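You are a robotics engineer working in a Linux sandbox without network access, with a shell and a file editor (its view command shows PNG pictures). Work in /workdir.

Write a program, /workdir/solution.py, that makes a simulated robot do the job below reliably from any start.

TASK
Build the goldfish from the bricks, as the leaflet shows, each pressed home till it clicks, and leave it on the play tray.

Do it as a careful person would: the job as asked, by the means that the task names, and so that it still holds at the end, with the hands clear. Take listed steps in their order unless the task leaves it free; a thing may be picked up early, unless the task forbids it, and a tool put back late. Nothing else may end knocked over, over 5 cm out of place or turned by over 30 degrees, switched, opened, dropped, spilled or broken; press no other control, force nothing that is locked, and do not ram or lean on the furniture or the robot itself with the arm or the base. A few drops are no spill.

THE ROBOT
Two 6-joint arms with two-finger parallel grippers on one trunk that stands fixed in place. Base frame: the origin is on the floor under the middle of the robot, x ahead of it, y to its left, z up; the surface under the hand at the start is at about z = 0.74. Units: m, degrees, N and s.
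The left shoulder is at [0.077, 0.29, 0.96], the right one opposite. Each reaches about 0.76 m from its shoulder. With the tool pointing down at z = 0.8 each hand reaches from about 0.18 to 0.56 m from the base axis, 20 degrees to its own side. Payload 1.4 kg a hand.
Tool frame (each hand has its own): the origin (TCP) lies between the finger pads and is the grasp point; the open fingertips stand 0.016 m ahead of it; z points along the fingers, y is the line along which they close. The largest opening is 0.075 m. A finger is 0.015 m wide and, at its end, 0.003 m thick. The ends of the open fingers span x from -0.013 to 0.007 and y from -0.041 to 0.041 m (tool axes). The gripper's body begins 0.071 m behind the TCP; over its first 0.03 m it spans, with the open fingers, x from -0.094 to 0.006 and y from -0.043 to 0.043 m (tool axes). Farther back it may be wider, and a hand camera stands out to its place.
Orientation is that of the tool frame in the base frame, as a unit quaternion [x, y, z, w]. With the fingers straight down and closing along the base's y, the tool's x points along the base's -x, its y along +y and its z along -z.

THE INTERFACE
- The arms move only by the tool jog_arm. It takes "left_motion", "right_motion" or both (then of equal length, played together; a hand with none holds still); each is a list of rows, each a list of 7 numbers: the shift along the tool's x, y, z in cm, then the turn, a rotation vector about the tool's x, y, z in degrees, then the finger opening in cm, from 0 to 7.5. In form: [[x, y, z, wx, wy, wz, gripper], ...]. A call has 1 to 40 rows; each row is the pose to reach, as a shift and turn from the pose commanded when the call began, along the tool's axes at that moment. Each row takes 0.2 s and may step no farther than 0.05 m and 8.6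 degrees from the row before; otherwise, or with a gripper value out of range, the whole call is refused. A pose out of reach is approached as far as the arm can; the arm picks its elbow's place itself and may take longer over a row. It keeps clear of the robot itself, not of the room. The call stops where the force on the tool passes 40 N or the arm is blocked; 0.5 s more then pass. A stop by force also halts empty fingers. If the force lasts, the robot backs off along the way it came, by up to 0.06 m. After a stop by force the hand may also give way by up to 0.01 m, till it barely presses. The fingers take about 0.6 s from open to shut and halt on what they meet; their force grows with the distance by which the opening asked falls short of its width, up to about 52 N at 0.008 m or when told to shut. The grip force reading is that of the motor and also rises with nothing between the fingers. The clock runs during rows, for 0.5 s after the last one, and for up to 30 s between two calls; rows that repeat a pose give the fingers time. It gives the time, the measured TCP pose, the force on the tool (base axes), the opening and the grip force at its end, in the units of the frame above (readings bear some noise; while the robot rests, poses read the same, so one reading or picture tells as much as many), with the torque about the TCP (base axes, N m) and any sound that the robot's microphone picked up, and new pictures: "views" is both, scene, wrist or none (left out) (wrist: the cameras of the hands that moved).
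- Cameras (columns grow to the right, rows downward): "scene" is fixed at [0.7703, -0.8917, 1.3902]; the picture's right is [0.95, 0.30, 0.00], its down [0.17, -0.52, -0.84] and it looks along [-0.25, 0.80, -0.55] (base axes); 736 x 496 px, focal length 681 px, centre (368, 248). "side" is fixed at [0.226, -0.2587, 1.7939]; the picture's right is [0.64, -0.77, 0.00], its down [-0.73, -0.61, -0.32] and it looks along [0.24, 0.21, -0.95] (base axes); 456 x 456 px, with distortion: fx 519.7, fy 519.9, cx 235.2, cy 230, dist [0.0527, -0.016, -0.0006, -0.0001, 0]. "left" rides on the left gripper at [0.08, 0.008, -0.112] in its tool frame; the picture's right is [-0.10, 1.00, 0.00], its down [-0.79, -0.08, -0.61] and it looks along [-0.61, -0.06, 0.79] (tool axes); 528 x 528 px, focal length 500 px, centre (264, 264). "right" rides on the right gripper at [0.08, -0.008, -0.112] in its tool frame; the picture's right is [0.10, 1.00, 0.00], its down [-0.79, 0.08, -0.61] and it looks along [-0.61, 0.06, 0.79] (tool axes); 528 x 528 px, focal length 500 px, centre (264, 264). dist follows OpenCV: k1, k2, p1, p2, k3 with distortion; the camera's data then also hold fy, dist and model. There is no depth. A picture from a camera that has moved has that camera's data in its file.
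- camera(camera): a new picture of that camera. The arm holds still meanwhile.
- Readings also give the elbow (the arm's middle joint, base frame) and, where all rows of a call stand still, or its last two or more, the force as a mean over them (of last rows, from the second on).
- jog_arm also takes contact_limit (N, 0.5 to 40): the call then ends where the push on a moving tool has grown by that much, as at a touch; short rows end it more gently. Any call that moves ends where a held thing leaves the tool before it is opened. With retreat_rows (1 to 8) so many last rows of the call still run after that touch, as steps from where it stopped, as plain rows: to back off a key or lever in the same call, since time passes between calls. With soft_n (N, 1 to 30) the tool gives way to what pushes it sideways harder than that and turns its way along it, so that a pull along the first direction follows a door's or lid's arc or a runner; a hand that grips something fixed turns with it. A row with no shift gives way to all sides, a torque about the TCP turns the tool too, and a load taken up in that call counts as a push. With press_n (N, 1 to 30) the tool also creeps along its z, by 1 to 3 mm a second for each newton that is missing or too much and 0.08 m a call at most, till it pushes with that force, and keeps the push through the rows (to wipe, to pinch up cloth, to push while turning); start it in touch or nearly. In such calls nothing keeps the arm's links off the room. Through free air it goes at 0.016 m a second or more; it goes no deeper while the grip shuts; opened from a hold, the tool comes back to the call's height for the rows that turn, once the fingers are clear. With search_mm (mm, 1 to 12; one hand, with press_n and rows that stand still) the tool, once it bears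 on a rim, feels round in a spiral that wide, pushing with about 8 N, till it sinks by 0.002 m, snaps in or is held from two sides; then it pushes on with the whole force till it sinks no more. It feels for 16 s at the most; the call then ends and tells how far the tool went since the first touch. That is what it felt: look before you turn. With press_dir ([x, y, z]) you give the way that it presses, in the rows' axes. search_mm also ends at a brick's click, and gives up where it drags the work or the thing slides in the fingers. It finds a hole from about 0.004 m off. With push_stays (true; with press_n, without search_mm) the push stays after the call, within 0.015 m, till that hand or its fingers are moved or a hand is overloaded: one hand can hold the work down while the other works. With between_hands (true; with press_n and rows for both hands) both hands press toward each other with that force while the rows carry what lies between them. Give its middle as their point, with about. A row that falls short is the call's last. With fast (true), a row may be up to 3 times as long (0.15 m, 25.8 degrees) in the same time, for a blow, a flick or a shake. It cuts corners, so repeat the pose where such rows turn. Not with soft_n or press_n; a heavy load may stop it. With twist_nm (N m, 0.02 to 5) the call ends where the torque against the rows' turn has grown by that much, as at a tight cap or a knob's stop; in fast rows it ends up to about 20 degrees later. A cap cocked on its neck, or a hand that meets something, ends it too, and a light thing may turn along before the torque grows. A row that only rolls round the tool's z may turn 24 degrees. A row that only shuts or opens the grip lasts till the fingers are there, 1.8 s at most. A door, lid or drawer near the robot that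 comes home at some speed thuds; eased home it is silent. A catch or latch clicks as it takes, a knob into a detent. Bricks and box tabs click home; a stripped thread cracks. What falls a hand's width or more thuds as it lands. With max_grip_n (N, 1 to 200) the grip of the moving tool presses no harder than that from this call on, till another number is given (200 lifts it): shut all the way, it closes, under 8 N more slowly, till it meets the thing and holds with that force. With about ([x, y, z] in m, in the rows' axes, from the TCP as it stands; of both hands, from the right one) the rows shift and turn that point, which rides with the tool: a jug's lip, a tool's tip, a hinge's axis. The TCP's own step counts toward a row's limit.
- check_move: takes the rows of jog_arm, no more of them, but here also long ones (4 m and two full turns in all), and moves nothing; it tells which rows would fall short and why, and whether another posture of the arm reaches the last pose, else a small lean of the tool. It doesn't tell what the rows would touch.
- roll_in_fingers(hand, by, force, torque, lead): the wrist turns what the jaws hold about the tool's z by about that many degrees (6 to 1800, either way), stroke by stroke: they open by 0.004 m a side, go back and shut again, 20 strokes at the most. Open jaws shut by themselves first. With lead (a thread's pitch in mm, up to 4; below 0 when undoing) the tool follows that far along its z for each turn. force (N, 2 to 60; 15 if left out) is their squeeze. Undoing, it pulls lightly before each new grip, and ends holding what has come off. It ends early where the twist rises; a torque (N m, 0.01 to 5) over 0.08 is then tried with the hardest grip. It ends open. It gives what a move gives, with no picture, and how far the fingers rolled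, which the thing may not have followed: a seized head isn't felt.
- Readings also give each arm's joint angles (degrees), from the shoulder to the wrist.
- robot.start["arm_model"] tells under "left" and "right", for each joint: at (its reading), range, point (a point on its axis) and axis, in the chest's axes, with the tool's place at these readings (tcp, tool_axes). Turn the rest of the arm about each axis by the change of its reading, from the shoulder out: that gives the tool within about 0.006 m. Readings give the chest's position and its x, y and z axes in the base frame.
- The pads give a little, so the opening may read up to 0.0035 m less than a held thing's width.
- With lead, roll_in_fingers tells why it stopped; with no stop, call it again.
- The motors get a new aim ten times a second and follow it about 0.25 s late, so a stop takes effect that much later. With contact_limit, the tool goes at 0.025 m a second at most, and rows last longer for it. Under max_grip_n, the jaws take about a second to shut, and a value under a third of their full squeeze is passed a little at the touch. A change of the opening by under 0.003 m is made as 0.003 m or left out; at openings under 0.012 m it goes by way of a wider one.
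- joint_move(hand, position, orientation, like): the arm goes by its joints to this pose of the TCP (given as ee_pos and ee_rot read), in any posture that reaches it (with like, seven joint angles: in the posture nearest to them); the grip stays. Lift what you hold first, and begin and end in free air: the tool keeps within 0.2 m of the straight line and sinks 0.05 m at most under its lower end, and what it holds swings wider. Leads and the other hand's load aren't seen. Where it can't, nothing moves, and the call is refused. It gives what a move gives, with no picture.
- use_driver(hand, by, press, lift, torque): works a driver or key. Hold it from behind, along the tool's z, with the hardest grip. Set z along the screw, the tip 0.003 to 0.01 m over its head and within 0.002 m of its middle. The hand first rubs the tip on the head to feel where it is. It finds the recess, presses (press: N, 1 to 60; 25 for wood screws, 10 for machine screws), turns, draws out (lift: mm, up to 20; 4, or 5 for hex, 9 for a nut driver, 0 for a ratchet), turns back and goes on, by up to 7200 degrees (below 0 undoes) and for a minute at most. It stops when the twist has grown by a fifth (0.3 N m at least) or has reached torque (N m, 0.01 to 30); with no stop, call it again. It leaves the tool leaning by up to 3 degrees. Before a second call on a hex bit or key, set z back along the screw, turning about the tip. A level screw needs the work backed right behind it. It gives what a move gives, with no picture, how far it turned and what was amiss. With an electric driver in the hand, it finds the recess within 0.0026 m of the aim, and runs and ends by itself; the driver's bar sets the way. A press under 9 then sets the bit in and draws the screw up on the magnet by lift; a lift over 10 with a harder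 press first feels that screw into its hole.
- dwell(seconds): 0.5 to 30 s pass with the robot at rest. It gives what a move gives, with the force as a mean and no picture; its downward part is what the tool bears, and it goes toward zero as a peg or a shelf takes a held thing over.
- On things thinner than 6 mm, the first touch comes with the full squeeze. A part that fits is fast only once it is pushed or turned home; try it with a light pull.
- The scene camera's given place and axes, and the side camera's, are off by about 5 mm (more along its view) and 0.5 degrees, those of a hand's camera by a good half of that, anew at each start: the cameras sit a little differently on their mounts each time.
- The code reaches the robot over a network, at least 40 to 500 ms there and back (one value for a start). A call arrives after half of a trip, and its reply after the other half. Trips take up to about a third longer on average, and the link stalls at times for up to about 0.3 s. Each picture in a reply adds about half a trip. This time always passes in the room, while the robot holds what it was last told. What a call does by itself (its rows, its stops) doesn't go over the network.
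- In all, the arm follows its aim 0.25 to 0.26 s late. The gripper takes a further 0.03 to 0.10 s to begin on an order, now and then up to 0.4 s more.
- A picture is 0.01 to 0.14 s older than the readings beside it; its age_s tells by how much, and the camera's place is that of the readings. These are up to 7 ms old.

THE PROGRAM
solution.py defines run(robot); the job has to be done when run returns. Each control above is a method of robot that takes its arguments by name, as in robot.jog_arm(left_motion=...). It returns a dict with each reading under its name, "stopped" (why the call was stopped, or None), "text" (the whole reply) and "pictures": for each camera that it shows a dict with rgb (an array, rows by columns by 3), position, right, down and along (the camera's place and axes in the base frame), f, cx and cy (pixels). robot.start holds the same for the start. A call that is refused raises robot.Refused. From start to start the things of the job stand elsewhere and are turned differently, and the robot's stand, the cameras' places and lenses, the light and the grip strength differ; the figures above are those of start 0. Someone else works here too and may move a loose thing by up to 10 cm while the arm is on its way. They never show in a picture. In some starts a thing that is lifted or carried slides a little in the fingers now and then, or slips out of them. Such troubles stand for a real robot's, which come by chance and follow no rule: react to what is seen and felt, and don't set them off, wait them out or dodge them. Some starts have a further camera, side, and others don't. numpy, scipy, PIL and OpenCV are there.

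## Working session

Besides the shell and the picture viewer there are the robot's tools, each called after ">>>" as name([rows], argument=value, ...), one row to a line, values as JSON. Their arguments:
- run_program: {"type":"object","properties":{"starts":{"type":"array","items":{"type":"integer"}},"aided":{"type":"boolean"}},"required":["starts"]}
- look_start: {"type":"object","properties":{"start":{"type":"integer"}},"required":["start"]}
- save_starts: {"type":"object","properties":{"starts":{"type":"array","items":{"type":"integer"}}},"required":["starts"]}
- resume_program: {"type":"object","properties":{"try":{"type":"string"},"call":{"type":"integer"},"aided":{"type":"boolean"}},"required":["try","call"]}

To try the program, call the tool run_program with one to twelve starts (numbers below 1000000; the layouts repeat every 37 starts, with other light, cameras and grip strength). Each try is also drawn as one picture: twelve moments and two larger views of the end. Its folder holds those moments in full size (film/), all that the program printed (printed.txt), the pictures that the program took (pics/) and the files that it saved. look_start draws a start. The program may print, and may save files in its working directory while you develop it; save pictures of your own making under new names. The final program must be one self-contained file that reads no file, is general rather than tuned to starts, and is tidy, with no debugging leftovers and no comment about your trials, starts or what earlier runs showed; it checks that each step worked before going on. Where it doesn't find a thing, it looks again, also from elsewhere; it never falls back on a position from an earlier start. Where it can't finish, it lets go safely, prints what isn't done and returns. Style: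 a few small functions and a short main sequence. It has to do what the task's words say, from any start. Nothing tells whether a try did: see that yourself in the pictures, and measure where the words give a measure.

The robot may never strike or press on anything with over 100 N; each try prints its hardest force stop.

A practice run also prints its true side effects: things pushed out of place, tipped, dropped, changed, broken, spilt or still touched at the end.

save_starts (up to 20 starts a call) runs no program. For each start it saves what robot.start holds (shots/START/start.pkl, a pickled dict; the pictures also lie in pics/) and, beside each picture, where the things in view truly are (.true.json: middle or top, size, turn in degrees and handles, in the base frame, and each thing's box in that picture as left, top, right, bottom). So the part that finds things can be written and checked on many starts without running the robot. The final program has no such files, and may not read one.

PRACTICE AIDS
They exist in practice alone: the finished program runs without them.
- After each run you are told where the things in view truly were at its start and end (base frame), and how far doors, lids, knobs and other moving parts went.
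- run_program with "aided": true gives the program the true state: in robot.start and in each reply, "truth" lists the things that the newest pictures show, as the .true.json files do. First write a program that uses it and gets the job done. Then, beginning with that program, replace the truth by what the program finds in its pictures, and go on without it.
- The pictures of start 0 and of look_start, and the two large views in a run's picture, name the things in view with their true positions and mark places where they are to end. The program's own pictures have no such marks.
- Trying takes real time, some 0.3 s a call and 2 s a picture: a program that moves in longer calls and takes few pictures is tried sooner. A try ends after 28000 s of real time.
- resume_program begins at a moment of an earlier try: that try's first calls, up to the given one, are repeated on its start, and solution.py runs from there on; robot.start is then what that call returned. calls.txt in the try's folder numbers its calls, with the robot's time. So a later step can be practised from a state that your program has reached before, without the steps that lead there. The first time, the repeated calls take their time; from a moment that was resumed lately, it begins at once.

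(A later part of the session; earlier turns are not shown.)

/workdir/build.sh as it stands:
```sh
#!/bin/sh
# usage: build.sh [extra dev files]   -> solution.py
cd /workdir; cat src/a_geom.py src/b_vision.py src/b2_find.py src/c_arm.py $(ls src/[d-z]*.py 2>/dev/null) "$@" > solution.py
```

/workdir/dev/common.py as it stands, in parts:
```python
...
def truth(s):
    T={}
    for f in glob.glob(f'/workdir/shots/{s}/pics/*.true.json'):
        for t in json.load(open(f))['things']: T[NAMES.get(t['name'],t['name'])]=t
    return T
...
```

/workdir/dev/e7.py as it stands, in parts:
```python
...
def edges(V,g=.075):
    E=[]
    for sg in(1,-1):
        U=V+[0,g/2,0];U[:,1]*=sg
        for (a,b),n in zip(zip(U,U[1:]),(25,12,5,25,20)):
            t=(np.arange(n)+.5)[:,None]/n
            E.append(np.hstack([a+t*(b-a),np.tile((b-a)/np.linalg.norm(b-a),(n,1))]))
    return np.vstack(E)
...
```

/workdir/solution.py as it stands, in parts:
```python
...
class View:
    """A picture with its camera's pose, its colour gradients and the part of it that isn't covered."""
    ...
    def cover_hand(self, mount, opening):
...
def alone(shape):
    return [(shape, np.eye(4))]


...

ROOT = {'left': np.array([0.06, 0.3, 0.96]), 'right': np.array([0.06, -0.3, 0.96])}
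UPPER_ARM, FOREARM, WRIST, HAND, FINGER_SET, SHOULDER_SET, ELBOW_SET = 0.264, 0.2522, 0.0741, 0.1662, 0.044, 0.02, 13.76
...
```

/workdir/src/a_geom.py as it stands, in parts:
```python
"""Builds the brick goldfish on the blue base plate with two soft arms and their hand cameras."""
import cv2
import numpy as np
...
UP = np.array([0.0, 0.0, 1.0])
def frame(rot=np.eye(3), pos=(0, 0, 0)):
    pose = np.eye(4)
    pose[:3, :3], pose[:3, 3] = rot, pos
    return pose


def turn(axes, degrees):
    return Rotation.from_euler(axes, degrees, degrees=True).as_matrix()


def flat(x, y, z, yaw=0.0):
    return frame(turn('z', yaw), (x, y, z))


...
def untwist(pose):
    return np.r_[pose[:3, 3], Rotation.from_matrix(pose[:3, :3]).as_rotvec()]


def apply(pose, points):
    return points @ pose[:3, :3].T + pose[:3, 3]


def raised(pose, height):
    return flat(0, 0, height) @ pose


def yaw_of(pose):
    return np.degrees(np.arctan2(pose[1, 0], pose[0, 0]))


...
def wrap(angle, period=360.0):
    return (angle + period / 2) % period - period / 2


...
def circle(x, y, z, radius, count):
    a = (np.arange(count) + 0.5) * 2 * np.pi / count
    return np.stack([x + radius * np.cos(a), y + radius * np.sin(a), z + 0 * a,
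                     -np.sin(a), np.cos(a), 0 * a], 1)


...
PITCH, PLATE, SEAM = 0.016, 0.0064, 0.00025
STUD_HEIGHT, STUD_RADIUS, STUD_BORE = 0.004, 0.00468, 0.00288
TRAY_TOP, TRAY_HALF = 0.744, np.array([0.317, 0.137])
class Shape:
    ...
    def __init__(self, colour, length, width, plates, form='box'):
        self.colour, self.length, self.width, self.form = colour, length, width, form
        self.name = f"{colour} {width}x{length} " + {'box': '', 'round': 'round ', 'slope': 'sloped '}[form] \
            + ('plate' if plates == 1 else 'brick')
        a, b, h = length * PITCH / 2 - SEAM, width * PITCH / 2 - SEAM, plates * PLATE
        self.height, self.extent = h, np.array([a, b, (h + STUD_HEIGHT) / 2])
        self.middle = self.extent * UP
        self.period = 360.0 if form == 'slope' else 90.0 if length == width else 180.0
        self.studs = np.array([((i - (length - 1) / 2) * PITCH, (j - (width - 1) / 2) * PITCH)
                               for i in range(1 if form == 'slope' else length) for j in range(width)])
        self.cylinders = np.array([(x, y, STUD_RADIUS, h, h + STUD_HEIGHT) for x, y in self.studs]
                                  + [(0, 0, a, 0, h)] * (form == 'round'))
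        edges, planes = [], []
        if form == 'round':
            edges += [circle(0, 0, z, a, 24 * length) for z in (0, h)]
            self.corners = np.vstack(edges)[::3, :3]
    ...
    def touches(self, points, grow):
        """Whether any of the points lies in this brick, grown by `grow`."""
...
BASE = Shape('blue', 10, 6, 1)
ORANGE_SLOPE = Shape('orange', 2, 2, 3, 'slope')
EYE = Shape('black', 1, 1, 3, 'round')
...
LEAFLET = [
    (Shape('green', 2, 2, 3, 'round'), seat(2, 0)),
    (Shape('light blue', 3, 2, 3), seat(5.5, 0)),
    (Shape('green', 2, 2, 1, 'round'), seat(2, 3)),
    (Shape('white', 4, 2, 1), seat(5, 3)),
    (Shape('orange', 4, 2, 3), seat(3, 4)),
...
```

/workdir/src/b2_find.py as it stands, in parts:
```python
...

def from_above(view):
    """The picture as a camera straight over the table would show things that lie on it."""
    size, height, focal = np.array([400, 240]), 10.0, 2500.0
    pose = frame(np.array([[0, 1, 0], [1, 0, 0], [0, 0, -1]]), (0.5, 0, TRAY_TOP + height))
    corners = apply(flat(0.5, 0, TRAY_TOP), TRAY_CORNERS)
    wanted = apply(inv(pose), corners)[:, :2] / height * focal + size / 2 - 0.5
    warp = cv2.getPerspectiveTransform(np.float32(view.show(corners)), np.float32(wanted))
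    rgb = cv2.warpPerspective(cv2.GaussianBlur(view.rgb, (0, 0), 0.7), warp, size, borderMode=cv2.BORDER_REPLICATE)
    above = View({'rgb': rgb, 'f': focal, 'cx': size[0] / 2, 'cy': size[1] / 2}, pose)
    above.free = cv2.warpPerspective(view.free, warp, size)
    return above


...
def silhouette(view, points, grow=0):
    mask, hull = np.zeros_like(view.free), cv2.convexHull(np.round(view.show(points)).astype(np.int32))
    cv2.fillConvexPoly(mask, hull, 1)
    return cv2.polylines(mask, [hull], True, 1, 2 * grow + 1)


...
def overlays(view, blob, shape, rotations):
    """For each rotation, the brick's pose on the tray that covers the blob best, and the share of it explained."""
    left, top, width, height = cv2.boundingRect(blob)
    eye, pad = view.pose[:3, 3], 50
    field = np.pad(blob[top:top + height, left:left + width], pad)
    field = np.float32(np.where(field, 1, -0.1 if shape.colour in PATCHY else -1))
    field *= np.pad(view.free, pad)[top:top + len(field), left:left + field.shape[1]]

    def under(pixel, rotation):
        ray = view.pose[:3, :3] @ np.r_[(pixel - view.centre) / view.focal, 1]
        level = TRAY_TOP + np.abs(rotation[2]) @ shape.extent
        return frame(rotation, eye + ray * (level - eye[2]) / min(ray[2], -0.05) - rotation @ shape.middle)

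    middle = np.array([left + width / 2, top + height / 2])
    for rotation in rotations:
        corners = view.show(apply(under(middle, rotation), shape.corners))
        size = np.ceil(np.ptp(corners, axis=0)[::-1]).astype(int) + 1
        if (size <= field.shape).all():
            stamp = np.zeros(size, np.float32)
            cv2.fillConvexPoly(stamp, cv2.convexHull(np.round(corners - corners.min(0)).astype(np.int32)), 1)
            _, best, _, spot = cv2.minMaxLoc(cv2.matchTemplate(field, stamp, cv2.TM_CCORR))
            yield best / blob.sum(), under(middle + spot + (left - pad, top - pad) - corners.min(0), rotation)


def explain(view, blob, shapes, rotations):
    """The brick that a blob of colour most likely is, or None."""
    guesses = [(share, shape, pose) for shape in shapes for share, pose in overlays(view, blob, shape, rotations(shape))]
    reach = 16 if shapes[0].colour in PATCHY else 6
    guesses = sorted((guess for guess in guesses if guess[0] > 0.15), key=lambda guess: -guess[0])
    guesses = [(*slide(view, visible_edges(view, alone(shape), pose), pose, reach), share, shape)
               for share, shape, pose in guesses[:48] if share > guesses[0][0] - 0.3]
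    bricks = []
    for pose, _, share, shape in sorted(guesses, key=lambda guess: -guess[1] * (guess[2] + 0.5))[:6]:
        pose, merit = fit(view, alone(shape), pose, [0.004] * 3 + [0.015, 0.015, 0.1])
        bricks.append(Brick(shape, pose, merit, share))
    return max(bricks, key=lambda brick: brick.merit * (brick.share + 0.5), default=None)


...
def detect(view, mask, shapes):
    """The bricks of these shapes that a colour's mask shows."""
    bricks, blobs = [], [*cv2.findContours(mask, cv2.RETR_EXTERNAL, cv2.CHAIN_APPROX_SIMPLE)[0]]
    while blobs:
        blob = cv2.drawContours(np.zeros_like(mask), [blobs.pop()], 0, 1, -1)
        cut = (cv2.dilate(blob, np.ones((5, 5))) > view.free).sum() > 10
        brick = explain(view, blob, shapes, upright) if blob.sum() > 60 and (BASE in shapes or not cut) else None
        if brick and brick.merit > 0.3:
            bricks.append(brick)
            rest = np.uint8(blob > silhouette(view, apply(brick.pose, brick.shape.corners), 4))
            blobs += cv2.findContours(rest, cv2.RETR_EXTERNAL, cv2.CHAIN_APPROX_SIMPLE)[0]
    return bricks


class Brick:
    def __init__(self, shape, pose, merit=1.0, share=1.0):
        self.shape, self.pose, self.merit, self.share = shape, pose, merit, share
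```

```bash
kill -- -$(cat /tmp/bash_jobs.1000/a0e80988e504/pid); cd /workdir; python3 - <<'EOF'
s=open('src/b2_find.py').read()
s=s.replace('''            bricks.append(brick)
            rest = np.uint8(blob > silhouette(view, apply(brick.pose, brick.shape.corners), 4))
            blobs += cv2.findContours(rest, cv2.RETR_EXTERNAL, cv2.CHAIN_APPROX_SIMPLE)[0]
''','''            bricks.append(brick)
            rest = np.uint8(blob > silhouette(view, apply(brick.pose, brick.shape.corners), 4))
            if 0.25 < rest.sum() / blob.sum() < 0.85:
                blobs += cv2.findContours(rest, cv2.RETR_EXTERNAL, cv2.CHAIN_APPROX_SIMPLE)[0]
''')
open('src/b2_find.py','w').write(s)
EOF
./build.sh dev/tap.py; cd dev; time timeout 400 python3 e12.py
```

```text
0 left 9 1.5 [('false', 'black 1x1 round brick', 0.34, 0.35)]
3 right 10 1.7 [('false', 'white 1x2 brick', 0.37, 0.37), ('false', 'white 1x2 brick', 0.42, 0.26), ('false', 'black 1x1 round brick', 0.38, 0.84), ('false', 'black 1x1 round brick', 0.36, 0.37), ('false', 'black 1x1 round brick', 0.42, 0.52)]
5 right 9 0.9 [('false', 'black 1x1 round brick', 0.31, 0.36), ('false', 'black 1x1 round brick', 0.38, 0.54), ('false', 'black 1x1 round brick', 0.34, 0.68), ('false', 'black 1x1 round brick', 0.33, 0.24)]
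7 left 10 2.0 [('false', 'blue 6x10 plate', 0.37, 0.79), ('false', 'black 1x1 round brick', 0.4, 0.34)]
8 left 9 1.8 [('false', 'black 1x1 round brick', 0.32, 0.17)]
9 left 12 2.2 [('false', 'blue 6x10 plate', 0.44, 0.91), ('false', 'black 1x1 round brick', 0.32, 0.36)]
11 left 5 1.2 [('false', 'blue 6x10 plate', 0.48, 0.81), ('false', 'black 1x1 round brick', 0.39, 0.32)]
14 left 8 1.4 [('false', 'blue 6x10 plate', 0.48, 0.58)]
18 right 10 1.1 [('false', 'black 1x1 round brick', 0.44, 0.18), ('false', 'black 1x1 round brick', 0.32, 0.17), ('false', 'black 1x1 round brick', 0.34, 0.2)]
19 right 10 1.4 [('false', 'black 1x1 round brick', 0.44, 0.32), ('false', 'black 1x1 round brick', 0.37, 0.25)]
21 right 8 1.8 [('false', 'white 1x2 brick', 0.36, 0.55), ('false', 'white 1x2 brick', 0.38, 0.31), ('false', 'white 1x2 brick', 0.39, 0.47)]
22 left 6 1.1 [('false', 'black 1x1 round brick', 0.4, 0.4), ('false', 'black 1x1 round brick', 0.37, 0.52), ('false', 'black 1x1 round brick', 0.32, 0.43), ('false', 'black 1x1 round brick', 0.5, 0.62)]
24 left 10 1.7 [('false', 'white 1x2 brick', 0.3, 0.66)]
28 left 7 1.2 [('false', 'black 1x1 round brick', 0.37, 0.42), ('false', 'black 1x1 round brick', 0.38, 0.19), ('false', 'black 1x1 round brick', 0.35, 0.25), ('false', 'black 1x1 round brick', 0.43, 0.56)]
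29 right 6 1.1 [('false', 'black 1x1 round brick', 0.42, 0.51), ('false', 'black 1x1 round brick', 0.34, 0.79)]
32 right 9 1.3 [('false', 'black 1x1 round brick', 0.41, 0.69), ('false', 'black 1x1 round brick', 0.39, 0.46)]
34 left 10 1.8 [('false', 'black 1x1 round brick', 0.38, 0.37)]
35 left 6 0.9 [('false', 'blue 6x10 plate', 0.55, 0.77)]
37 right 6 1.1 [('false', 'black 1x1 round brick', 0.41, 0.46), ('false', 'black 1x1 round brick', 0.34, 0.62)]
38 left 4 1.2 [('false', 'blue 6x10 plate', 0.47, 0.79)]
39 right 11 1.8 [('false', 'blue 6x10 plate', 0.53, 0.99)]
40 right 7 1.6 [('false', 'white 1x2 brick', 0.63, 0.49), ('false', 'white 1x2 brick', 0.62, 0.3), ('false', 'black 1x1 round brick', 0.35, 0.62)]
41 right 6 1.3 [('false', 'black 1x1 round brick', 0.31, 0.44)]
43 right 8 1.3 [('false', 'blue 6x10 plate', 0.38, 0.75), ('false', 'black 1x1 round brick', 0.37, 0.3)]
44 left 11 1.8 [('false', 'blue 6x10 plate', 0.47, 0.86), ('false', 'black 1x1 round brick', 0.34, 0.53), ('false', 'black 1x1 round brick', 0.32, 0.76)]
46 left 9 1.7 [('false', 'blue 6x10 plate', 0.48, 0.74)]
47 left 8 1.7 [('false', 'blue 6x10 plate', 0.45, 0.72), ('false', 'black 1x1 round brick', 0.41, 0.4), ('false', 'black 1x1 round brick', 0.38, 0.55)]
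49 right 7 1.5 [('false', 'black 1x1 round brick', 0.43, 0.32), ('false', 'black 1x1 round brick', 0.38, 0.49)]
52 right 6 1.2 [('false', 'black 1x1 round brick', 0.4, 0.19), ('false', 'black 1x1 round brick', 0.42, 0.45), ('false', 'black 1x1 round brick', 0.33, 0.73)]
53 left 9 1.4 [('false', 'white 1x2 brick', 0.33, 0.58)]
55 right 10 1.4 [('false', 'blue 6x10 plate', 0.37, 0.35), ('false', 'black 1x1 round brick', 0.35, 0.33), ('false', 'black 1x1 round brick', 0.32, 0.56)]
56 right 14 1.3 [('false', 'blue 6x10 plate', 0.41, 0.38), ('false', 'black 1x1 round brick', 0.42, 0.5), ('false', 'black 1x1 round brick', 0.31, 0.38), ('false', 'black 1x1 round brick', 0.32, 0.63), ('false', 'black 1x1 round brick', 0.32, 0.57), ('false', 'black 1x1 round brick', 0.3, 0.16)]
red 2x2 sloped brick 28 [[0.56, 0.57, 0.66, 0.7], [0.87, 0.89, 0.92, 0.95]]
orange 2x4 brick 11 [[0.53, 0.54, 0.61, 0.63], [0.89, 0.91, 0.93, 0.96]]
orange 2x2 sloped brick 38 [[0.53, 0.58, 0.63, 0.7], [0.85, 0.88, 0.92, 0.95]]
orange 2x4 plate 14 [[0.53, 0.56, 0.61, 0.67], [0.85, 0.87, 0.89, 0.94]]
white 1x2 brick 20 [[0.44, 0.48, 0.54, 0.62], [0.83, 0.85, 0.93, 0.97]]
white 2x4 plate 17 [[0.46, 0.5, 0.56, 0.61], [0.93, 0.95, 0.97, 0.98]]
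black 1x1 round brick 53 [[0.5, 0.53, 0.59, 0.71], [0.2, 0.82, 0.94, 0.99]]
yellow 2x4 plate 3 [[0.58, 0.6, 0.68, 0.71], [0.83, 0.84, 0.89, 0.9]]
green 2x2 round brick 10 [[0.5, 0.55, 0.62, 0.65], [0.85, 0.86, 0.89, 0.94]]
green 2x2 round plate 11 [[0.53, 0.58, 0.63, 0.68], [0.87, 0.9, 0.91, 0.93]]
blue 6x10 plate 17 [[0.46, 0.54, 0.6, 0.64], [0.88, 0.9, 0.94, 0.98]]
red 2x3 sloped brick 25 [[0.53, 0.57, 0.65, 0.69], [0.67, 0.84, 0.91, 0.97]]
light blue 2x3 brick 8 [[0.56, 0.57, 0.6, 0.64], [0.91, 0.91, 0.92, 0.96]]
orange 2x3 plate 16 [[0.49, 0.53, 0.57, 0.65], [0.83, 0.86, 0.89, 0.94]]
orange 2x2 brick 6 [[0.53, 0.54, 0.66, 0.68], [0.87, 0.88, 0.91, 0.97]]
orange 2x3 brick 4 [[0.59, 0.61, 0.68, 0.69], [0.9, 0.91, 0.93, 0.96]]
real	1m3.200s
user	1m3.218s
sys	0m0.296s
```

```bash
cd /workdir; cp src/c_arm.py dev/c_arm_old.py; python3 - <<'EOF'
s=open('src/b2_find.py').read()
s=s.replace("eye, pad = view.pose[:3, 3], 50","eye, pad = view.pose[:3, 3], max(width, height, 100) // 2")
s=s.replace("cut = (cv2.dilate(blob, np.ones((5, 5))) > view.free).sum() > 10","cut = (cv2.dilate(blob, np.ones((9, 9))) > view.free).sum() > 25")
s=s.replace("if brick and brick.merit > 0.3:","if brick and brick.score > (0.42 if brick.shape is BASE else 0.52):")
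s=s.replace("bricks.append(Brick(shape, pose, merit, share))","bricks.append(Brick(shape, pose, merit * (share + 0.5)))")
s=s.replace("key=lambda brick: brick.merit * (brick.share + 0.5)","key=lambda brick: brick.score")
s=s[:s.index("\n\nclass Brick:")]
s=s.replace('''

def from_above''','''

class Brick:
    """A loose brick, with how surely it was recognised."""

    def __init__(self, shape, pose, score=1.0):
        self.shape, self.pose, self.score = shape, pose, score


def from_above''')
open('src/b2_find.py','w').write(s)
s=open('src/a_geom.py').read()
s=s.replace("self.period = 360.0 if form == 'slope' else 90.0 if length == width else 180.0","self.period = 360 if form == 'slope' else 180 if length > width else 90 if length > 1 else 30")
open('src/a_geom.py','w').write(s)
EOF
cat > src/c_arm.py <<'EOF'


# ---------------------------------------------------------------- the arms

ROOT = {'left': np.array([0.06, 0.3, 0.96]), 'right': np.array([0.06, -0.3, 0.96])}
UPPER_ARM, FOREARM, WRIST, HAND = 0.264, 0.2522, 0.0741, 0.1662
FINGER_SET, SHOULDER_SET, ELBOW_SET, FINGERTIP = 0.044, 0.02, np.radians(13.76), 0.016
# Joints, in degrees: bearing, shoulder, elbow, wrist pitch, wrist side, roll.
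LOWEST, HIGHEST = np.array([-140, -60, 20, -87, -87, -117]), np.array([140, 117, 170, 87, 87, 117])
RESERVE = np.array([10, 10, 17, 4, 15, 10])
STIFFNESS = np.array([80, 75, 75, 10, 10, 10])
LAG = np.array([0.28, 0.65, 0.5, 0.45, 0.6, 0.35])
RUN_UP = np.array([0, 2.2, 0, 2.0, 2.4, 2.0])
TRIMMING = [1, 3, 4, 5]
WIDEST = 0.075


class Trouble(Exception):
    """A step didn't work out."""


def forward(hand, joints):
    bearing, shoulder, elbow, pitch, side, roll = np.radians(joints)
    out = np.array([np.cos(bearing), np.sin(bearing), 0])

    def link(angle):
        return np.sin(angle) * out + np.cos(angle) * UP

    total = shoulder + elbow + pitch
    z = np.cos(side) * link(total) + np.sin(side) * np.array([-out[1], out[0], 0])
    x = np.cos(roll) * link(total + np.pi / 2) + np.sin(roll) * np.cross(z, link(total + np.pi / 2))
    wrist = ROOT[hand] + SHOULDER_SET * out + UPPER_ARM * link(shoulder) \
        + FOREARM * link(shoulder + elbow - ELBOW_SET) + WRIST * link(total)
    return frame(np.stack([x, np.cross(z, x), z], 1), wrist + HAND * z + FINGER_SET * x)


def inverse(hand, poses):
    """Joints for one or many tool poses; beyond reach, those of the stretched arm."""
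    x, z = poses[..., :3, 0], poses[..., :3, 2]
    wrist = poses[..., :3, 3] - FINGER_SET * x - HAND * z - ROOT[hand]
    bearing = np.arctan2(wrist[..., 1], wrist[..., 0])
    c, s = np.cos(bearing), np.sin(bearing)
    (x_out, x_side, x_up), (z_out, z_side, z_up), (out, _, up) = (
        (v[..., 0] * c + v[..., 1] * s, v[..., 1] * c - v[..., 0] * s, v[..., 2]) for v in (x, z, wrist))
    total, side = np.arctan2(z_out, z_up) % (2 * np.pi), np.arcsin(np.clip(z_side, -1, 1))
    out, up = out - SHOULDER_SET - WRIST * np.sin(total), up - WRIST * np.cos(total)
    length = np.clip(np.hypot(out, up), 0.05, UPPER_ARM + FOREARM - 1e-6)
    elbow = np.arccos((length ** 2 - UPPER_ARM ** 2 - FOREARM ** 2) / (2 * UPPER_ARM * FOREARM)) + ELBOW_SET
    shoulder = np.arctan2(out, up) - np.arccos((UPPER_ARM ** 2 + length ** 2 - FOREARM ** 2) / (2 * UPPER_ARM * length))
    roll = np.arctan2(x_side / np.cos(side), x_out * np.cos(total) - x_up * np.sin(total))
    return np.degrees(np.stack([bearing, shoulder, elbow, total - shoulder - elbow, side, roll], -1))


def leeway(hand, poses):
    """Degrees by which the joints keep clear of their limits; negative where a pose is out of easy reach."""
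    joints = inverse(hand, poses)
    return (np.minimum(joints - LOWEST, HIGHEST - joints) - RESERVE).min(-1)


def jacobian(hand, joints, point):
    """How a point that rides with the tool shifts, and how the tool turns, for each radian of each joint."""
    here, columns = inv(forward(hand, joints)), []
    for step in np.eye(6) * 0.01:
        change = forward(hand, joints + step) @ here
        columns.append(np.r_[apply(change, point) - point, untwist(change)[3:]] / np.radians(0.01))
    return np.array(columns).T


def pointing(yaw, tilt):
    """Fingers down, the camera looking toward `yaw`, then tilted so that they point that way too."""
    return turn('ZY', [yaw, -tilt]) @ np.diag([-1.0, 1.0, -1.0])


def between(hand, start, end, stride):
    """Even steps in the joints, none of which shifts the tool by much more than `stride`."""
    step = untwist(inv(forward(hand, start)) @ forward(hand, end))
    count = int(max(norm(step[:3]), norm(step[3:]) / 3, np.abs(end - start).max() / 200) / stride) + 1
    return [start + (end - start) * k / count for k in range(1, count + 1)]


class Arm:
    """One arm. Its poses are the readings, turned by the error that its camera has shown against the base plate."""

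    def __init__(self, robot, hand):
        self.robot, self.hand, self.reply = robot, hand, robot.start
        self.error, self.mount, self.opening, self.run_up = np.eye(3), np.eye(4), WIDEST, np.zeros(6)
        self.command = self.joints()

    def value(self, name):
        return self.reply[f'{self.hand}_{name}']

    def width(self):
        return self.value('grip_width')

    def heard(self, sound):
        return any(line.startswith('heard') and sound in line for line in self.reply['text'].splitlines())

    def reading(self):
        return frame(Rotation.from_quat(self.value('ee_rot')).as_matrix(), self.value('ee_pos'))

    def joints(self):
        return inverse(self.hand, self.reading())

    def correction(self, pose):
        swing = turn('z', inverse(self.hand, pose)[0])
        return swing @ self.error @ swing.T

    def tool(self, joints=None):
        pose = self.reading() if joints is None else forward(self.hand, joints)
        return frame(self.correction(pose) @ pose[:3, :3], pose[:3, 3])

    def joints_for(self, pose):
        return inverse(self.hand, frame(self.correction(pose).T @ pose[:3, :3], pose[:3, 3])).clip(LOWEST, HIGHEST)

    def level(self, pose, yaw=None):
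        """Learns from something that lies level but was seen at `pose`; returns where it is then."""
        before, swing = self.tool(), turn('z', self.joints()[0])
        fix = turn('z', yaw_of(pose) if yaw is None else yaw) @ pose[:3, :3].T
        self.error = swing.T @ fix @ swing @ self.error
        return self.tool() @ inv(before) @ pose

    def view(self):
        picture = (self.reply.get('pictures') or {}).get(self.hand) \
            or self.robot.camera(camera=self.hand)['pictures'][self.hand]
        view = View(picture, self.tool() @ self.mount)
        view.cover_hand(self.mount, self.width())
        return view

    def reset(self):
        """In free air: makes the commanded pose, from which all rows count, a known one."""
        self.command = self.joints().clip(LOWEST + 1, HIGHEST - 1)
        pose = forward(self.hand, self.command)
        self.reply = self.robot.joint_move(hand=self.hand, position=pose[:3, 3].tolist(),
                                           orientation=Rotation.from_matrix(pose[:3, :3]).as_quat().tolist())

    def play(self, path, opening=None, look=False):
        """Commands the joint positions one after another, in as many rows and calls as they need."""
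        self.opening = self.opening if opening is None else float(np.clip(opening, 0, WIDEST))
        path = np.clip([self.command, *path], LOWEST, HIGHEST)
        path = [joints for start, end in zip(path, path[1:]) for joints in between(self.hand, start, end, 0.04)]
        while path:
            batch, path, back = path[:40], path[40:], inv(forward(self.hand, self.command))
            steps = [untwist(back @ forward(self.hand, joints)) for joints in batch]
            rows = [np.r_[step[:3] * 100, np.degrees(step[3:]), self.opening * 100].tolist() for step in steps]
            options = {'views': 'wrist'} if look and not path else {}
            self.reply = self.robot.jog_arm(**{f'{self.hand}_motion': rows}, **options)
            self.command, self.run_up = self.joints() if self.reply['stopped'] else batch[-1], np.zeros(6)
            if self.reply['stopped']:
                raise Trouble(f"the {self.hand} arm was stopped: {self.reply['stopped']}")

    def glide(self, path, opening=None, look=False, stride=0.032):
        """Moves through the joint positions, leading each joint by as much as its friction holds it back."""
        at, lead, rows, commands = self.joints(), np.zeros(6), [], []
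        for start, end in zip([at, *path], path):
            steps = [start, *between(self.hand, start, end, stride)]
            rows += [*steps[1:-1], 0.35 * steps[-2] + 0.65 * end, end]
        for joints in rows + rows[-1:]:
            moving = np.abs(joints - at) > 0.15
            lead, at = np.where(moving, LAG * np.sign(joints - at), lead), np.where(moving, joints, at)
            commands.append(joints + lead)
        self.play(commands, opening, look)

    def move(self, *poses, opening=None, look=False):
        self.glide([self.joints_for(pose) for pose in poses], opening, look, stride=0.014)

    def trim(self, goal, point):
        """The turns of shoulder and wrist alone that take a point (tool axes) to its place at the goal.

        Returned with them: how far the shoulder's turn lowers the point, and how far the wrist's shift it.
        """
        here, turns = apply(self.tool(), point), np.zeros(6)
        rates = jacobian(self.hand, self.joints(), here)
        wanted = np.r_[apply(goal, point) - here, untwist(goal @ inv(self.tool()))[5]]
        turns[TRIMMING] = np.linalg.solve(rates[np.ix_([0, 1, 2, 5], TRIMMING)], wanted)
        aside = np.hypot(norm(rates[:2, 3:] @ turns[3:]), 0.02 * wanted[3])
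        return np.degrees(turns), -rates[2, 1] * turns[1], aside

    def nudge(self, turns, away=(0, 0, 0)):
        """Turns joints by less than they stick: each backs off toward `away` and comes in with the same run-up."""
        joints = self.joints()
        swing = (np.array(away) + 0.01 * UP) @ jacobian(self.hand, joints, self.reading()[:3, 3])[:3]
        run_up = np.where(self.run_up != 0, self.run_up, RUN_UP * np.where(swing > 0, 1, -1))
        run_up[1] = -RUN_UP[1]
        moving, poised = turns != 0, self.run_up != 0
        goal = np.where(poised, self.command, joints - moving * np.sign(run_up) * LAG) + turns
        self.play([goal + share * moving * run_up for share in (1, 1, 0.5, 0.1, 0, 0)], look=True)
        self.run_up = run_up * (moving | poised)

    def pushing(self, joints, force, point):
        """What to add to the command so that the arm, held at these joints, presses down at `point`."""
        return np.degrees(-force * jacobian(self.hand, joints, point)[2] / STIFFNESS)
EOF
cat > src/d_plan.py <<'EOF'


# ---------------------------------------------------------------- planning grips

TILTS = (-12, -5, 2, 9, 16, 23, 30, 36, 42)
STEEPEST_FIT = 25


@cache
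def hand_points(shut, wide, grow):
    """Points on the gripper's body, its camera and its fingers as they open from `shut` to `wide`."""
    points = []
    for z in np.r_[16:-14:-3, -14:-60:-7] / 1000:
        flare = np.interp(-z, [-0.016, 0.056], [-0.0066, -0.067])
        thick = np.interp(-z, [-0.016, 0.0114, 0.03, 0.056], [0.0026, 0.0075, 0.0147, 0.03])
        points += [(x, side * y, z) for x in np.linspace(flare - grow, 0.006 + grow, 5)
                   for y in np.linspace(shut / 2 - 0.001, wide / 2 + thick + grow, 3) for side in (1, -1)]
    body = np.mgrid[-0.1:0.014:7j, -0.06:0.06:7j, -0.1:-0.058:2j]
    camera = np.mgrid[0.066:0.112:4j, -0.028:0.028:4j, -0.144:-0.1:4j]
    wrist = np.mgrid[-0.12:0.03:2j, -0.075:0.075:2j, -0.18:0:1j]
    return np.vstack([points, *(grid.reshape(3, -1).T for grid in (body, camera, wrist))])


def clear_of(parts, points, grow=0.0):
    return not any(shape.touches(apply(inv(pose), points), grow) for shape, pose in parts)


class Grip:
    """A way to hold something: the tool's pose in the thing's axes, and how awkward that is."""

    def __init__(self, yaw, tilt, tip, width, cost, play=0.007):
        self.tilt, self.width, self.wide = tilt, width, min(width + 2 * play, WIDEST)
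        self.tip = np.array(tip) + 0.006 * abs(np.sin(np.radians(tilt))) * UP
        self.pose = frame(pointing(yaw, tilt), self.tip) @ flat(0, 0, -FINGERTIP)
        self.cost = cost + ((tilt - 6) / 20) ** 2


@cache
def grips(shape):
    """The ways to take an upright brick by its sides; an eye may be taken by its stud, too."""
    found = []
    for yaw in range(0, 360, 30 if shape.form == 'round' else 90):
        length, width = 2 * shape.extent[:2][::-1 if yaw % 180 else 1]
        by_lip = shape.form == 'slope' and yaw % 180
        heights = {0.0012: 0} if shape.height == PLATE or by_lip else {0.007: 0, 0.011: 0.3}
        for tilt, height, shift in product(TILTS, heights, (0, -0.008, 0.008) if length > 0.04 else (0,)):
            tip = turn('z', yaw) @ (shift, 0, height)
            found.append(Grip(yaw, tilt, tip, width, heights[height] + 0.4 * (width > 0.04) + 2 * bool(by_lip)))
        if shape is EYE:
            found += [Grip(yaw, tilt, (0, 0, shape.height + 0.0002), 2 * STUD_RADIUS, 1 + abs(tilt) / 10, 0.005)
                      for tilt in TILTS if abs(tilt) < 20]
    return found


class Step:
    """One brick of the leaflet: the studs that take it, the way off its neighbours and the grips that fit there."""

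    def __init__(self, number):
        self.shape, self.place = LEAFLET[number]
        self.built = alone(BASE) + LEAFLET[:number]
        near = [(shape, inv(self.place) @ place) for shape, place in self.built]
        studs = np.vstack([apply(place, np.insert(shape.studs, 2, shape.height, 1)) for shape, place in near])
        self.studs = studs[(np.abs(studs) < (*self.shape.extent[:2], 0.001)).all(1)]
        flanks = self.shape.edges[:, :3] * (1, 1, 0) + PLATE / 2 * UP
        ways = np.array([(1, 0, 0), (-1, 0, 0), (0, 1, 0), (0, -1, 0)])
        level = [(shape, place) for shape, place in near if abs(place[2, 3]) < 0.001]
        self.away = -sum(way * (not clear_of(level, flanks + 0.002 * way)) for way in ways)
        self.grips = [grip for grip in grips(self.shape) if grip.tilt < STEEPEST_FIT
                      and clear_of(near, apply(grip.pose, hand_points(grip.width, grip.width + 0.004, 0.001)))]
        self.tools = np.array([grip.pose for grip in self.grips])
        self.costs = np.array([grip.cost + 60 * norm(grip.tip[:2] - self.studs.mean(0)[:2]) for grip in self.grips])


def strain(hand, tools):
    """How awkward it is for an arm to work at each tool pose and a little above it; infinite if it can't."""
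    spare = np.minimum(leeway(hand, tools), leeway(hand, raised(tools, 0.025)) + 2)
    return np.where(spare > 0, (1 - spare / 10).clip(0), np.inf)


def spins(shape, pose):
    """All poses in which the brick looks the same."""
    return np.array([pose @ flat(0, 0, 0, yaw) for yaw in range(0, 360, shape.period)])


def cheapest(costs):
    """The indices of the finite costs, the lowest first."""
    order = np.argsort(costs, axis=None)[:np.isfinite(costs).sum()]
    return zip(*np.unravel_index(order, np.shape(costs)))


def direct_costs(step, pose, base):
    """By hand, spin and grip: the cost of taking a brick from `pose` to its seat without changing the grip."""
    sources = spins(step.shape, pose)[:, None] @ step.tools
    return np.array([strain(hand, sources) + strain(hand, base @ step.place @ step.tools) + step.costs
                     for hand in HANDS])


def direct_route(scene, step, brick, pose):
    """Hand, grip and source pose for fitting the brick in one go if it lay at `pose`, or None."""
    for hand, spin, number in cheapest(direct_costs(step, pose, scene.base)):
        grip, source = step.grips[number], spins(step.shape, pose)[spin]
        if scene.room_for(grip, source, brick) and scene.room_for(grip, scene.base @ step.place, brick, model=False):
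            return HANDS[hand], grip, source
    return None


def ferry_route(scene, brick, options, target):
    """Hand, grip and source pose for moving a loose brick to the target, or None."""
    tools, costs = np.array([grip.pose for grip in options]), np.array([grip.cost for grip in options])
    sources = spins(brick.shape, brick.pose)
    costs = [strain(hand, sources[:, None] @ tools) + strain(hand, target @ tools) + costs for hand in HANDS]
    for hand, spin, number in cheapest(np.array(costs)):
        if scene.room_for(options[number], sources[spin], brick) and scene.room_for(options[number], target, brick):
            return HANDS[hand], options[number], sources[spin]
    return None


def detour(scene, step, brick):
    """A route to a free spot from which the brick can be fitted in one go, and the pose for it there."""
    stops = [flat(*spot, TRAY_TOP, yaw_of(scene.base) + yaw) for spot in scene.free_spots(brick)
             for yaw in range(0, brick.shape.period, 30)]
    options = [grip for grip in grips(brick.shape) if norm(grip.tip[:2]) < 0.001 and grip.tip[2] < 0.016]
    tools, costs = np.array([grip.pose for grip in options]), np.array([grip.cost for grip in options])
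    fetch = [strain(hand, spins(brick.shape, brick.pose)[:, None] @ tools).min(0) + costs for hand in HANDS]
    totals = [min((cost + strain(hand, stop @ tools)).min() for hand, cost in zip(HANDS, fetch))
              + direct_costs(step, stop, scene.base).min() + norm(stop[:2, 3] - brick.pose[:2, 3]) for stop in stops]
    for number, in cheapest(np.array(totals)):
        route = ferry_route(scene, brick, options, stops[number])
        if route and direct_route(scene, step, brick, stops[number]):
            return route, stops[number]
    raise Trouble(f"the {brick.shape.name} can't be brought to its seat")


@cache
def plate_grips():
    """The ways to take the base plate by a short run of its studs."""
    found = []
    for yaw, tilt, (x, y) in product(range(0, 360, 90), TILTS[1:7], BASE.studs):
        if (np.abs((x, y)) + np.abs(turn('z', yaw)[:2, 1]) * PITCH < BASE.extent[:2]).all():
            tip = np.array([x, y, PLATE + 0.0004]) + turn('z', yaw) @ (0.004 * np.clip(tilt / 20, -1, 1), 0, 0)
            found.append(Grip(yaw, tilt, tip, 2 * (PITCH + STUD_RADIUS), 15 * np.hypot(x, y) + abs(tilt) / 15, 0.002))
    return found


def workload(scene, steps):
    """A function that tells how much work the steps would be with the base plate at a given pose."""
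    lying = [[brick.pose for brick in scene.loose if brick.shape is step.shape] for step in steps]
    fetch = [[np.min([strain(hand, spins(step.shape, pose)[:, None] @ step.tools).min(0) for pose in poses]
                     + [np.full(len(step.grips), 2.5)], axis=0) + step.costs for step, poses in zip(steps, lying)]
             for hand in HANDS]
    tools = np.vstack([step.place @ step.tools for step in steps])
    firsts = np.cumsum([0] + [len(step.grips) for step in steps[:-1]])

    def work(base):
        costs = np.minimum(*(np.hstack(cost) + strain(hand, base @ tools) for hand, cost in zip(HANDS, fetch)))
        return np.minimum.reduceat(costs, firsts).clip(None, 40).sum()
    return work
EOF
cat > src/e_scene.py <<'EOF'


# ---------------------------------------------------------------- what is where

EASEL_LEAN, RIM_HEIGHT = np.tan(np.radians(27)), 0.006


class Scene:
    """The tray, the base plate with what is built on it, and the loose bricks."""

    def __init__(self, tray, base):
        self.tray, self.base, self.built, self.loose = tray, base, alone(BASE), []

    def things(self, without=None, model=True):
        return [(brick.shape, brick.pose) for brick in self.loose if brick is not without] \
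            + [(shape, self.base @ place) for shape, place in self.built if model]

    def clear(self, points, without=None, model=True, grow=0.0):
        """Whether the points keep off the table, the bricks and the leaflet that leans behind the tray."""
        _, beyond, height = apply(inv(self.tray), points).T
        return height.min() > -0.006 and (beyond - height * EASEL_LEAN).max() < TRAY_HALF[1] + 0.012 \
            and clear_of(self.things(without, model), points, grow)

    def room_for(self, grip, pose, without=None, model=True):
        return self.clear(apply(pose @ grip.pose, hand_points(grip.width, grip.wide, 0.002)), without, model)

    def on_tray(self, points, margin):
        return (np.abs(apply(inv(self.tray), points)[:, :2]) < TRAY_HALF - margin).all()

    def free_spots(self, brick):
        """Places on the tray where the brick could lie, turned any way."""
        radius = norm(brick.shape.extent[:2])
        ends = TRAY_HALF - radius - 0.022
        spots = apply(self.tray, np.mgrid[-1:1:25j, -1:1:9j, 0:1].reshape(3, -1).T * (*ends, 0))
        disc = np.vstack([circle(0, 0, 0.003, share * radius + 0.008, 16)[:, :3] for share in (0, 0.5, 1)])
        return [spot[:2] for spot in spots if clear_of(self.things(brick), spot + disc, 0.003)]

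    def plate_places(self):
        """Poses to which the base plate can slide straight over the tray."""
        rim = BASE.edges[BASE.edges[:, 2] == 0][::4, :3] + 0.003 * UP
        for along, across, yaw in product(np.arange(-6, 7) * 0.02, np.arange(-12, 13) * 0.012, range(-30, 31, 10)):
            shift = self.tray[:3, :2] @ (along, across)
            way = [flat(*self.base[:3, 3] + share * shift, yaw_of(self.base) + share * yaw) for share in (1, 0.75, 0.5)]
            if self.on_tray(apply(way[0], BASE.corners), 0.018) \
                    and clear_of(self.things(model=False), np.vstack([apply(pose, rim) for pose in way]), 0.016):
                yield way[0]
EOF
sed -i 's/^import cv2$/from functools import cache\nfrom itertools import product\n\nimport cv2/' src/a_geom.py
sed -i "s/^ROOT = {/HANDS = ('left', 'right')\nROOT = {/" src/c_arm.py
./build.sh dev/tap.py
cat > dev/e13.py <<'EOF'
from common import *
from solution import *
SH={s.name:s for s,_ in LEAFLET}
t0=time.time(); steps=[Step(i) for i in range(17)]; print(time.time()-t0)
for st in steps: print(st.shape.name,len(st.studs),st.studs.mean(0)*1000,st.away,len(st.grips),sorted({(round(yaw_of(g.pose@flat(0,0,0,90))-90)%360) for g in st.grips}))
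rng=np.random.default_rng(0)
def scene_of(s):
    T=truth(s); t=T['play tray']; tray=flat(*t['top'],t['yaw']); b=T[BASE.name]
    sc=Scene(flat(*t['top'],wrap(t['yaw']+90,180)-90),flat(*b['centre'][:2],TRAY_TOP,b['yaw']))
    true=[(SH[n],flat(*t['centre'][:2],TRAY_TOP,t['yaw'])) for n,t in T.items() if n in SH]+[(SH['red 2x3 sloped brick'],tray@flat(-.177,.086,0)),(EYE,tray@flat(-.18,-.108,0)),(ORANGE_SLOPE,tray@flat(-.185,.023,0))]
    sc.loose=[Brick(a,p@flat(0,0,0,180*rng.integers(2))) for a,p in true]
    return sc
if __name__=='__main__':
  for s in range(37):
    sc=scene_of(s); t0=time.time(); w=workload(sc,steps); b0=sc.base
    stay=min((b0@flat(0,0,0,y) for y in (0,180)),key=w)
    best=min((p@flat(0,0,0,y) for p in sc.plate_places() for y in (0,180)),key=w); t1=time.time()
    sc.base=stay if w(stay)<w(best)+6 else best
    out=''
    for i,st in enumerate(steps):
        c=[b for b in sc.loose if b.shape is st.shape]; r=[(direct_route(sc,st,b,b.pose),b) for b in c]; r=[x for x in r if x[0]]
        if r: (h,g,_),b=r[0]; out+=f' {h[0]}{g.tilt}'
        else:
            b=c[0]
            try: (h,g,_),stop=detour(sc,st,b); h2,g2,_=direct_route(sc,st,b,stop); out+=f' [{h[0]}{g.tilt}>{h2[0]}{g2.tilt}]'
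            except Trouble: out+=' FAIL'
        sc.loose.remove(b); sc.built=sc.built+[LEAFLET[i]]
    print(s,b0[:2,3],round(wrap(yaw_of(b0)-90,180)),'w',round(w(stay)),round(w(best)),best[:2,3],round(wrap(yaw_of(best)-90,180)),out,round(t1-t0),round(time.time()-t1),flush=True)
EOF
cd dev; time timeout 570 python3 e13.py
```

```text
0.4832901954650879
green 2x2 round brick 4 [0. 0. 0.] [0 0 0] 144 [0, 30, 60, 90, 120, 150, 180, 210, 240, 270, 300, 330]
light blue 2x3 brick 6 [0. 0. 0.] [0 0 0] 96 [0, 90, 180, 270]
green 2x2 round plate 4 [0. 0. 0.] [0 0 0] 24 [0, 90, 180, 270]
white 2x4 plate 6 [8. 0. 0.] [1 0 0] 36 [0, 180]
orange 2x4 brick 8 [0. 0. 0.] [0 0 0] 96 [0, 90, 180, 270]
orange 2x3 brick 4 [-8.  0.  0.] [1 0 0] 69 [0, 180]
yellow 2x4 plate 4 [0. 0. 0.] [0 0 0] 12 [90, 270]
orange 2x4 plate 6 [8. 0. 0.] [-1  0  0] 36 [0, 180]
orange 2x3 plate 4 [-8.  0.  0.] [1 0 0] 36 [0, 180]
orange 2x2 sloped brick 4 [ 0. -0. -0.] [0 0 0] 24 [0, 180]
orange 2x2 brick 4 [ 0.  0. -0.] [1 0 0] 21 [0, 180]
red 2x2 sloped brick 4 [ 0.  0. -0.] [-1  0  0] 24 [0, 180]
white 1x2 brick 2 [ 0.  0. -0.] [ 0 -1  0] 9 [90, 270]
black 1x1 round brick 1 [ 0.  0. -0.] [1 0 0] 37 [0, 30, 90, 150, 180, 210, 270, 330]
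black 1x1 round brick 1 [ 0.  0. -0.] [1 1 0] 16 [0, 90, 180, 270]
red 2x3 sloped brick 6 [0. 0. 0.] [0 0 0] 72 [0, 180]
orange 2x2 sloped brick 4 [0. 0. 0.] [1 0 0] 21 [0, 180]
0 [ 0.47 -0.09] 2 w 20 18 [ 0.48 -0.05] 12  r9 [r30>r9] r9 l23 l23 r9 r9 [l23>r9] [l42>r9] r9 r9 l16 [l9>r23] r23 r-5 [l30>r16] [l23>r23] 0 5
1 [0.58 0.09] -1 w 526 25 [0.51 0.11] -1  l23 l9 l9 [r16>l23] [r16>l16] l9 l9 [r16>l23] l16 l9 l23 [r16>l9] [r23>l9] [r30>l9] [r30>l16] l16 [r9>l16] 0 5
2 [ 0.57 -0.02] 6 w 568 18 [ 0.5  -0.03] 6  l23 r9 l16 r16 r16 l23 l23 r23 r9 l16 l23 [r9>l16] r23 r23 [r23>r-5] r23 r16 0 2
3 [ 0.38 -0.01] -11 w 11 10 [0.39 0.03] -11  r9 r23 r9 l9 l9 r9 r9 [l16>l9] [l23>l9] r9 r9 l9 l2 l2 l2 [l16>l9] l9 0 3
4 [ 0.45 -0.01] 2 w 15 15 [0.47 0.05] -18  r9 [l36>l9] r9 l9 l16 r9 r9 [l16>l16] [l30>l2] r2 r9 l23 l23 l23 l2 [l23>l16] l9 0 3
5 [0.59 0.03] 12 w 602 71 [0.52 0.04] 22  l23 l16 l23 [r42>l16] r23 l16 l16 [r30>l23] l23 l23 l16 FAIL [r36>l23] [r36>l23] [r36>l9] [r9>l23] [r9>l16] 0 6
6 [0.58 0.01] -5 w 644 29 [ 0.5  -0.02] -5  [l30>l16] r16 l16 r16 r23 [l9>r23] [l2>r23] r23 r16 l23 [l23>r23] [r9>l23] r23 r23 [r23>r16] [r9>r23] r16 0 4
7 [0.43 0.05] 9 w 7 7 [0.47 0.06] -21  l16 l23 r23 l9 l9 r9 r16 l9 l16 l9 r16 l9 l2 l2 l9 l2 r23 0 0
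8 [0.42 0.08] 9 w 5 4 [0.42 0.06] 9  l9 l16 l23 l9 l9 r16 r16 l9 l9 l9 l23 l9 l2 l2 l2 l2 r23 0 0
9 [0.47 0.04] -6 w 19 19 [0.46 0.02] -6  r9 [l36>l9] r9 l9 l16 r23 r23 [l30>l9] [l30>l9] r16 r23 l16 l23 l23 l2 [l30>l9] [l16>l9] 0 5
10 [0.55 0.12] 15 w 68 20 [0.51 0.13] -5  l9 l9 l9 [r16>l9] [r16>l9] l9 l9 [r16>l9] l9 l9 l9 [r23>l9] [r36>l2] [r36>l2] [r36>l2] l23 [r9>l9] 0 5
11 [0.58 0.21] 3 w 341 19 [0.51 0.23] 3  l23 l9 l9 [r30>l9] [r9>l23] l9 l9 l16 l9 l9 l23 [l36>l9] [r36>l2] [r36>l2] [l36>l2] l9 l9 0 3
12 [ 0.44 -0.01] 3 w 15 12 [0.47 0.05] -27  r9 [l30>l9] r9 l9 l9 r9 r9 l2 [l23>l16] r9 r9 l9 l9 l16 l16 [l-12>l9] l16 0 3
13 [ 0.48 -0.03] 5 w 26 24 [0.48 0.03] 5  r9 [r42>l16] r9 l16 l23 [r16>r16] r9 [l23>r23] [l36>l16] [r16>r9] r16 [l9>r23] l23 l23 l9 [l30>r23] l16 0 6
14 [0.44 0.01] -7 w 14 13 [0.46 0.03] -17  r9 [l36>l9] r9 l9 l9 r16 r9 [l23>l9] [l30>l9] l9 r9 l16 l23 l23 l2 [l23>l9] r16 0 3
15 [ 0.45 -0.02] -3 w 16 15 [0.46 0.02] -3  r9 [l36>l9] r9 l9 l16 r9 r9 [l23>l23] [l30>l9] r-5 r9 l23 l23 l23 l2 [l30>r9] l9 0 3
16 [0.43 0.06] 9 w 7 6 [0.47 0.06] -21  l16 l23 r23 l9 l9 r16 r16 l9 l16 l9 r16 l9 l2 l2 l9 l9 r23 0 0
17 [0.57 0.05] -19 w 529 20 [0.49 0.06] -19  [l30>l9] l9 l16 r23 [r9>l23] l9 l23 l16 l16 l9 [l36>l2] [r9>l9] r23 r23 [r9>l-5] l16 [r9>l2] 0 4
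18 [0.58 0.01] 2 w 642 31 [0.51 0.02] 2  l23 l16 l23 [r30>l16] r23 l16 l23 r23 l23 [l9>r23] l23 r23 [r23>l23] [r23>l23] [r30>l9] [r9>l23] [r9>l23] 0 6
19 [ 0.58 -0.01] 6 w 680 32 [ 0.52 -0.06] 6  l23 r16 l23 r16 r16 [l9>r16] [l9>r16] r23 r16 r23 [l23>r23] [r2>l23] [r30>r23] [r30>r23] [r30>r2] r-5 [l9>r16] 0 5
20 [ 0.46 -0.07] -18 w 28 25 [ 0.47 -0.03] -18  r9 [r30>r9] r9 [l16>r23] [l30>r9] r9 r9 [l42>r9] [l42>r9] r9 r9 [l16>r23] [l23>r9] l-12 l-5 FAIL [l30>r9] 0 7
21 [ 0.42 -0.13] -8 w 19 13 [ 0.43 -0.07] -8  r9 r23 r9 [l9>r9] [l-5>r9] r9 r9 [l30>r9] [r36>r9] r2 r9 r23 [l9>r2] l23 r2 [l30>r9] [l30>r9] 0 6
22 [0.55 0.08] 19 w 189 25 [0.51 0.06] -11  l16 l9 l16 [r23>l9] r23 l9 l16 r23 l16 l23 l2 [r23>r23] [r36>l2] [r36>l2] [r36>l2] [r9>l-5] [r9>l-5] 0 6
23 [0.4 0. ] 8 w 4 4 [0.43 0.03] -22  r9 l23 r9 l9 l9 r9 r9 l9 l9 r2 r9 l9 l2 l2 l9 l9 l9 0 0
24 [ 0.47 -0.12] 13 w 23 17 [ 0.47 -0.06] 23  r9 [r30>r9] r9 l23 l16 [r23>r9] r9 l16 FAIL l16 r9 l9 r23 r2 r2 [l30>r9] [r16>r9] 0 5
25 [0.46 0.  ] 1 w 16 16 [0.48 0.04] -19  r9 [l36>l9] r9 l9 l16 r16 r9 [l23>l16] [l30>l9] r16 r16 l23 l23 l23 l2 [l23>l16] l9 0 3
26 [0.44 0.07] 9 w 9 9 [0.46 0.08] -11  r9 l23 r9 l9 l9 [r16>l16] r23 l9 l2 l9 r23 l9 l23 l23 l2 l9 [r-12>l16] 0 2
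27 [ 0.54 -0.04] -7 w 330 8 [ 0.47 -0.02] -7  l23 r9 l9 r9 r16 l23 l16 r16 r9 l16 l23 r23 r23 r23 r2 r16 r9 0 0
28 [0.47 0.09] 11 w 21 6 [0.42 0.02] 11  l9 r9 l9 r9 r9 l9 l9 r16 l9 l-5 l9 r23 r23 r23 r16 l9 r9 0 0
29 [0.46 0.01] -2 w 16 15 [ 0.46 -0.  ] -2  r9 [l36>l9] r9 l9 l16 r16 r16 [l23>l16] [l30>l9] r9 r16 l23 l23 l23 l2 [l23>l16] l9 0 3
30 [ 0.46 -0.  ] 8 w 21 18 [0.49 0.06] -22  r9 [l36>l9] r9 l9 l16 [r16>r16] r9 l23 [l30>l9] [r-12>r9] r16 [l9>r23] l23 l23 l2 [l-12>l16] l9 0 6
31 [0.58 0.04] -16 w 606 32 [0.51 0.04] -16  [l30>l16] l2 l23 r23 r23 l2 l23 r23 l-5 l-12 [l36>l-5] [r9>r16] [r9>l-5] [r9>l-5] [r16>l2] [l9>l-12] [r9>l-5] 0 6
32 [0.51 0.  ] -14 w 32 5 [ 0.46 -0.04] 16  l16 r9 l9 r9 r9 l23 l16 r9 r9 l16 l23 r9 r23 r2 r2 r-5 r2 0 0
33 [0.56 0.13] -8 w 487 15 [0.49 0.08] -18  l23 l9 l9 [r23>l9] l23 l9 l9 l9 l9 l9 l23 [r9>l9] r23 r23 [r23>l2] l2 l9 0 2
34 [0.43 0.1 ] 3 w 10 10 [0.47 0.08] -17  l9 l23 l16 l9 l9 r23 r23 l2 l-12 l9 l16 l9 l2 l2 l2 l16 [r23>l9] 0 2
35 [0.48 0.  ] 0 w 21 20 [0.48 0.02] 0  r9 [l42>l9] r9 l16 l23 r16 r16 [l30>r9] [l36>l9] r23 r16 [l9>r23] l23 l23 l9 [l30>l23] l23 0 4
36 [ 0.49 -0.01] 2 w 27 26 [0.49 0.03] 2  r9 [l42>l16] r9 l16 l23 [r16>r23] r16 [l30>r9] [l36>l16] [r-12>r16] r23 [l9>r23] l23 l23 l9 [l30>l23] l23 0 6
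real	2m25.151s
user	2m24.801s
sys	0m0.115s
```

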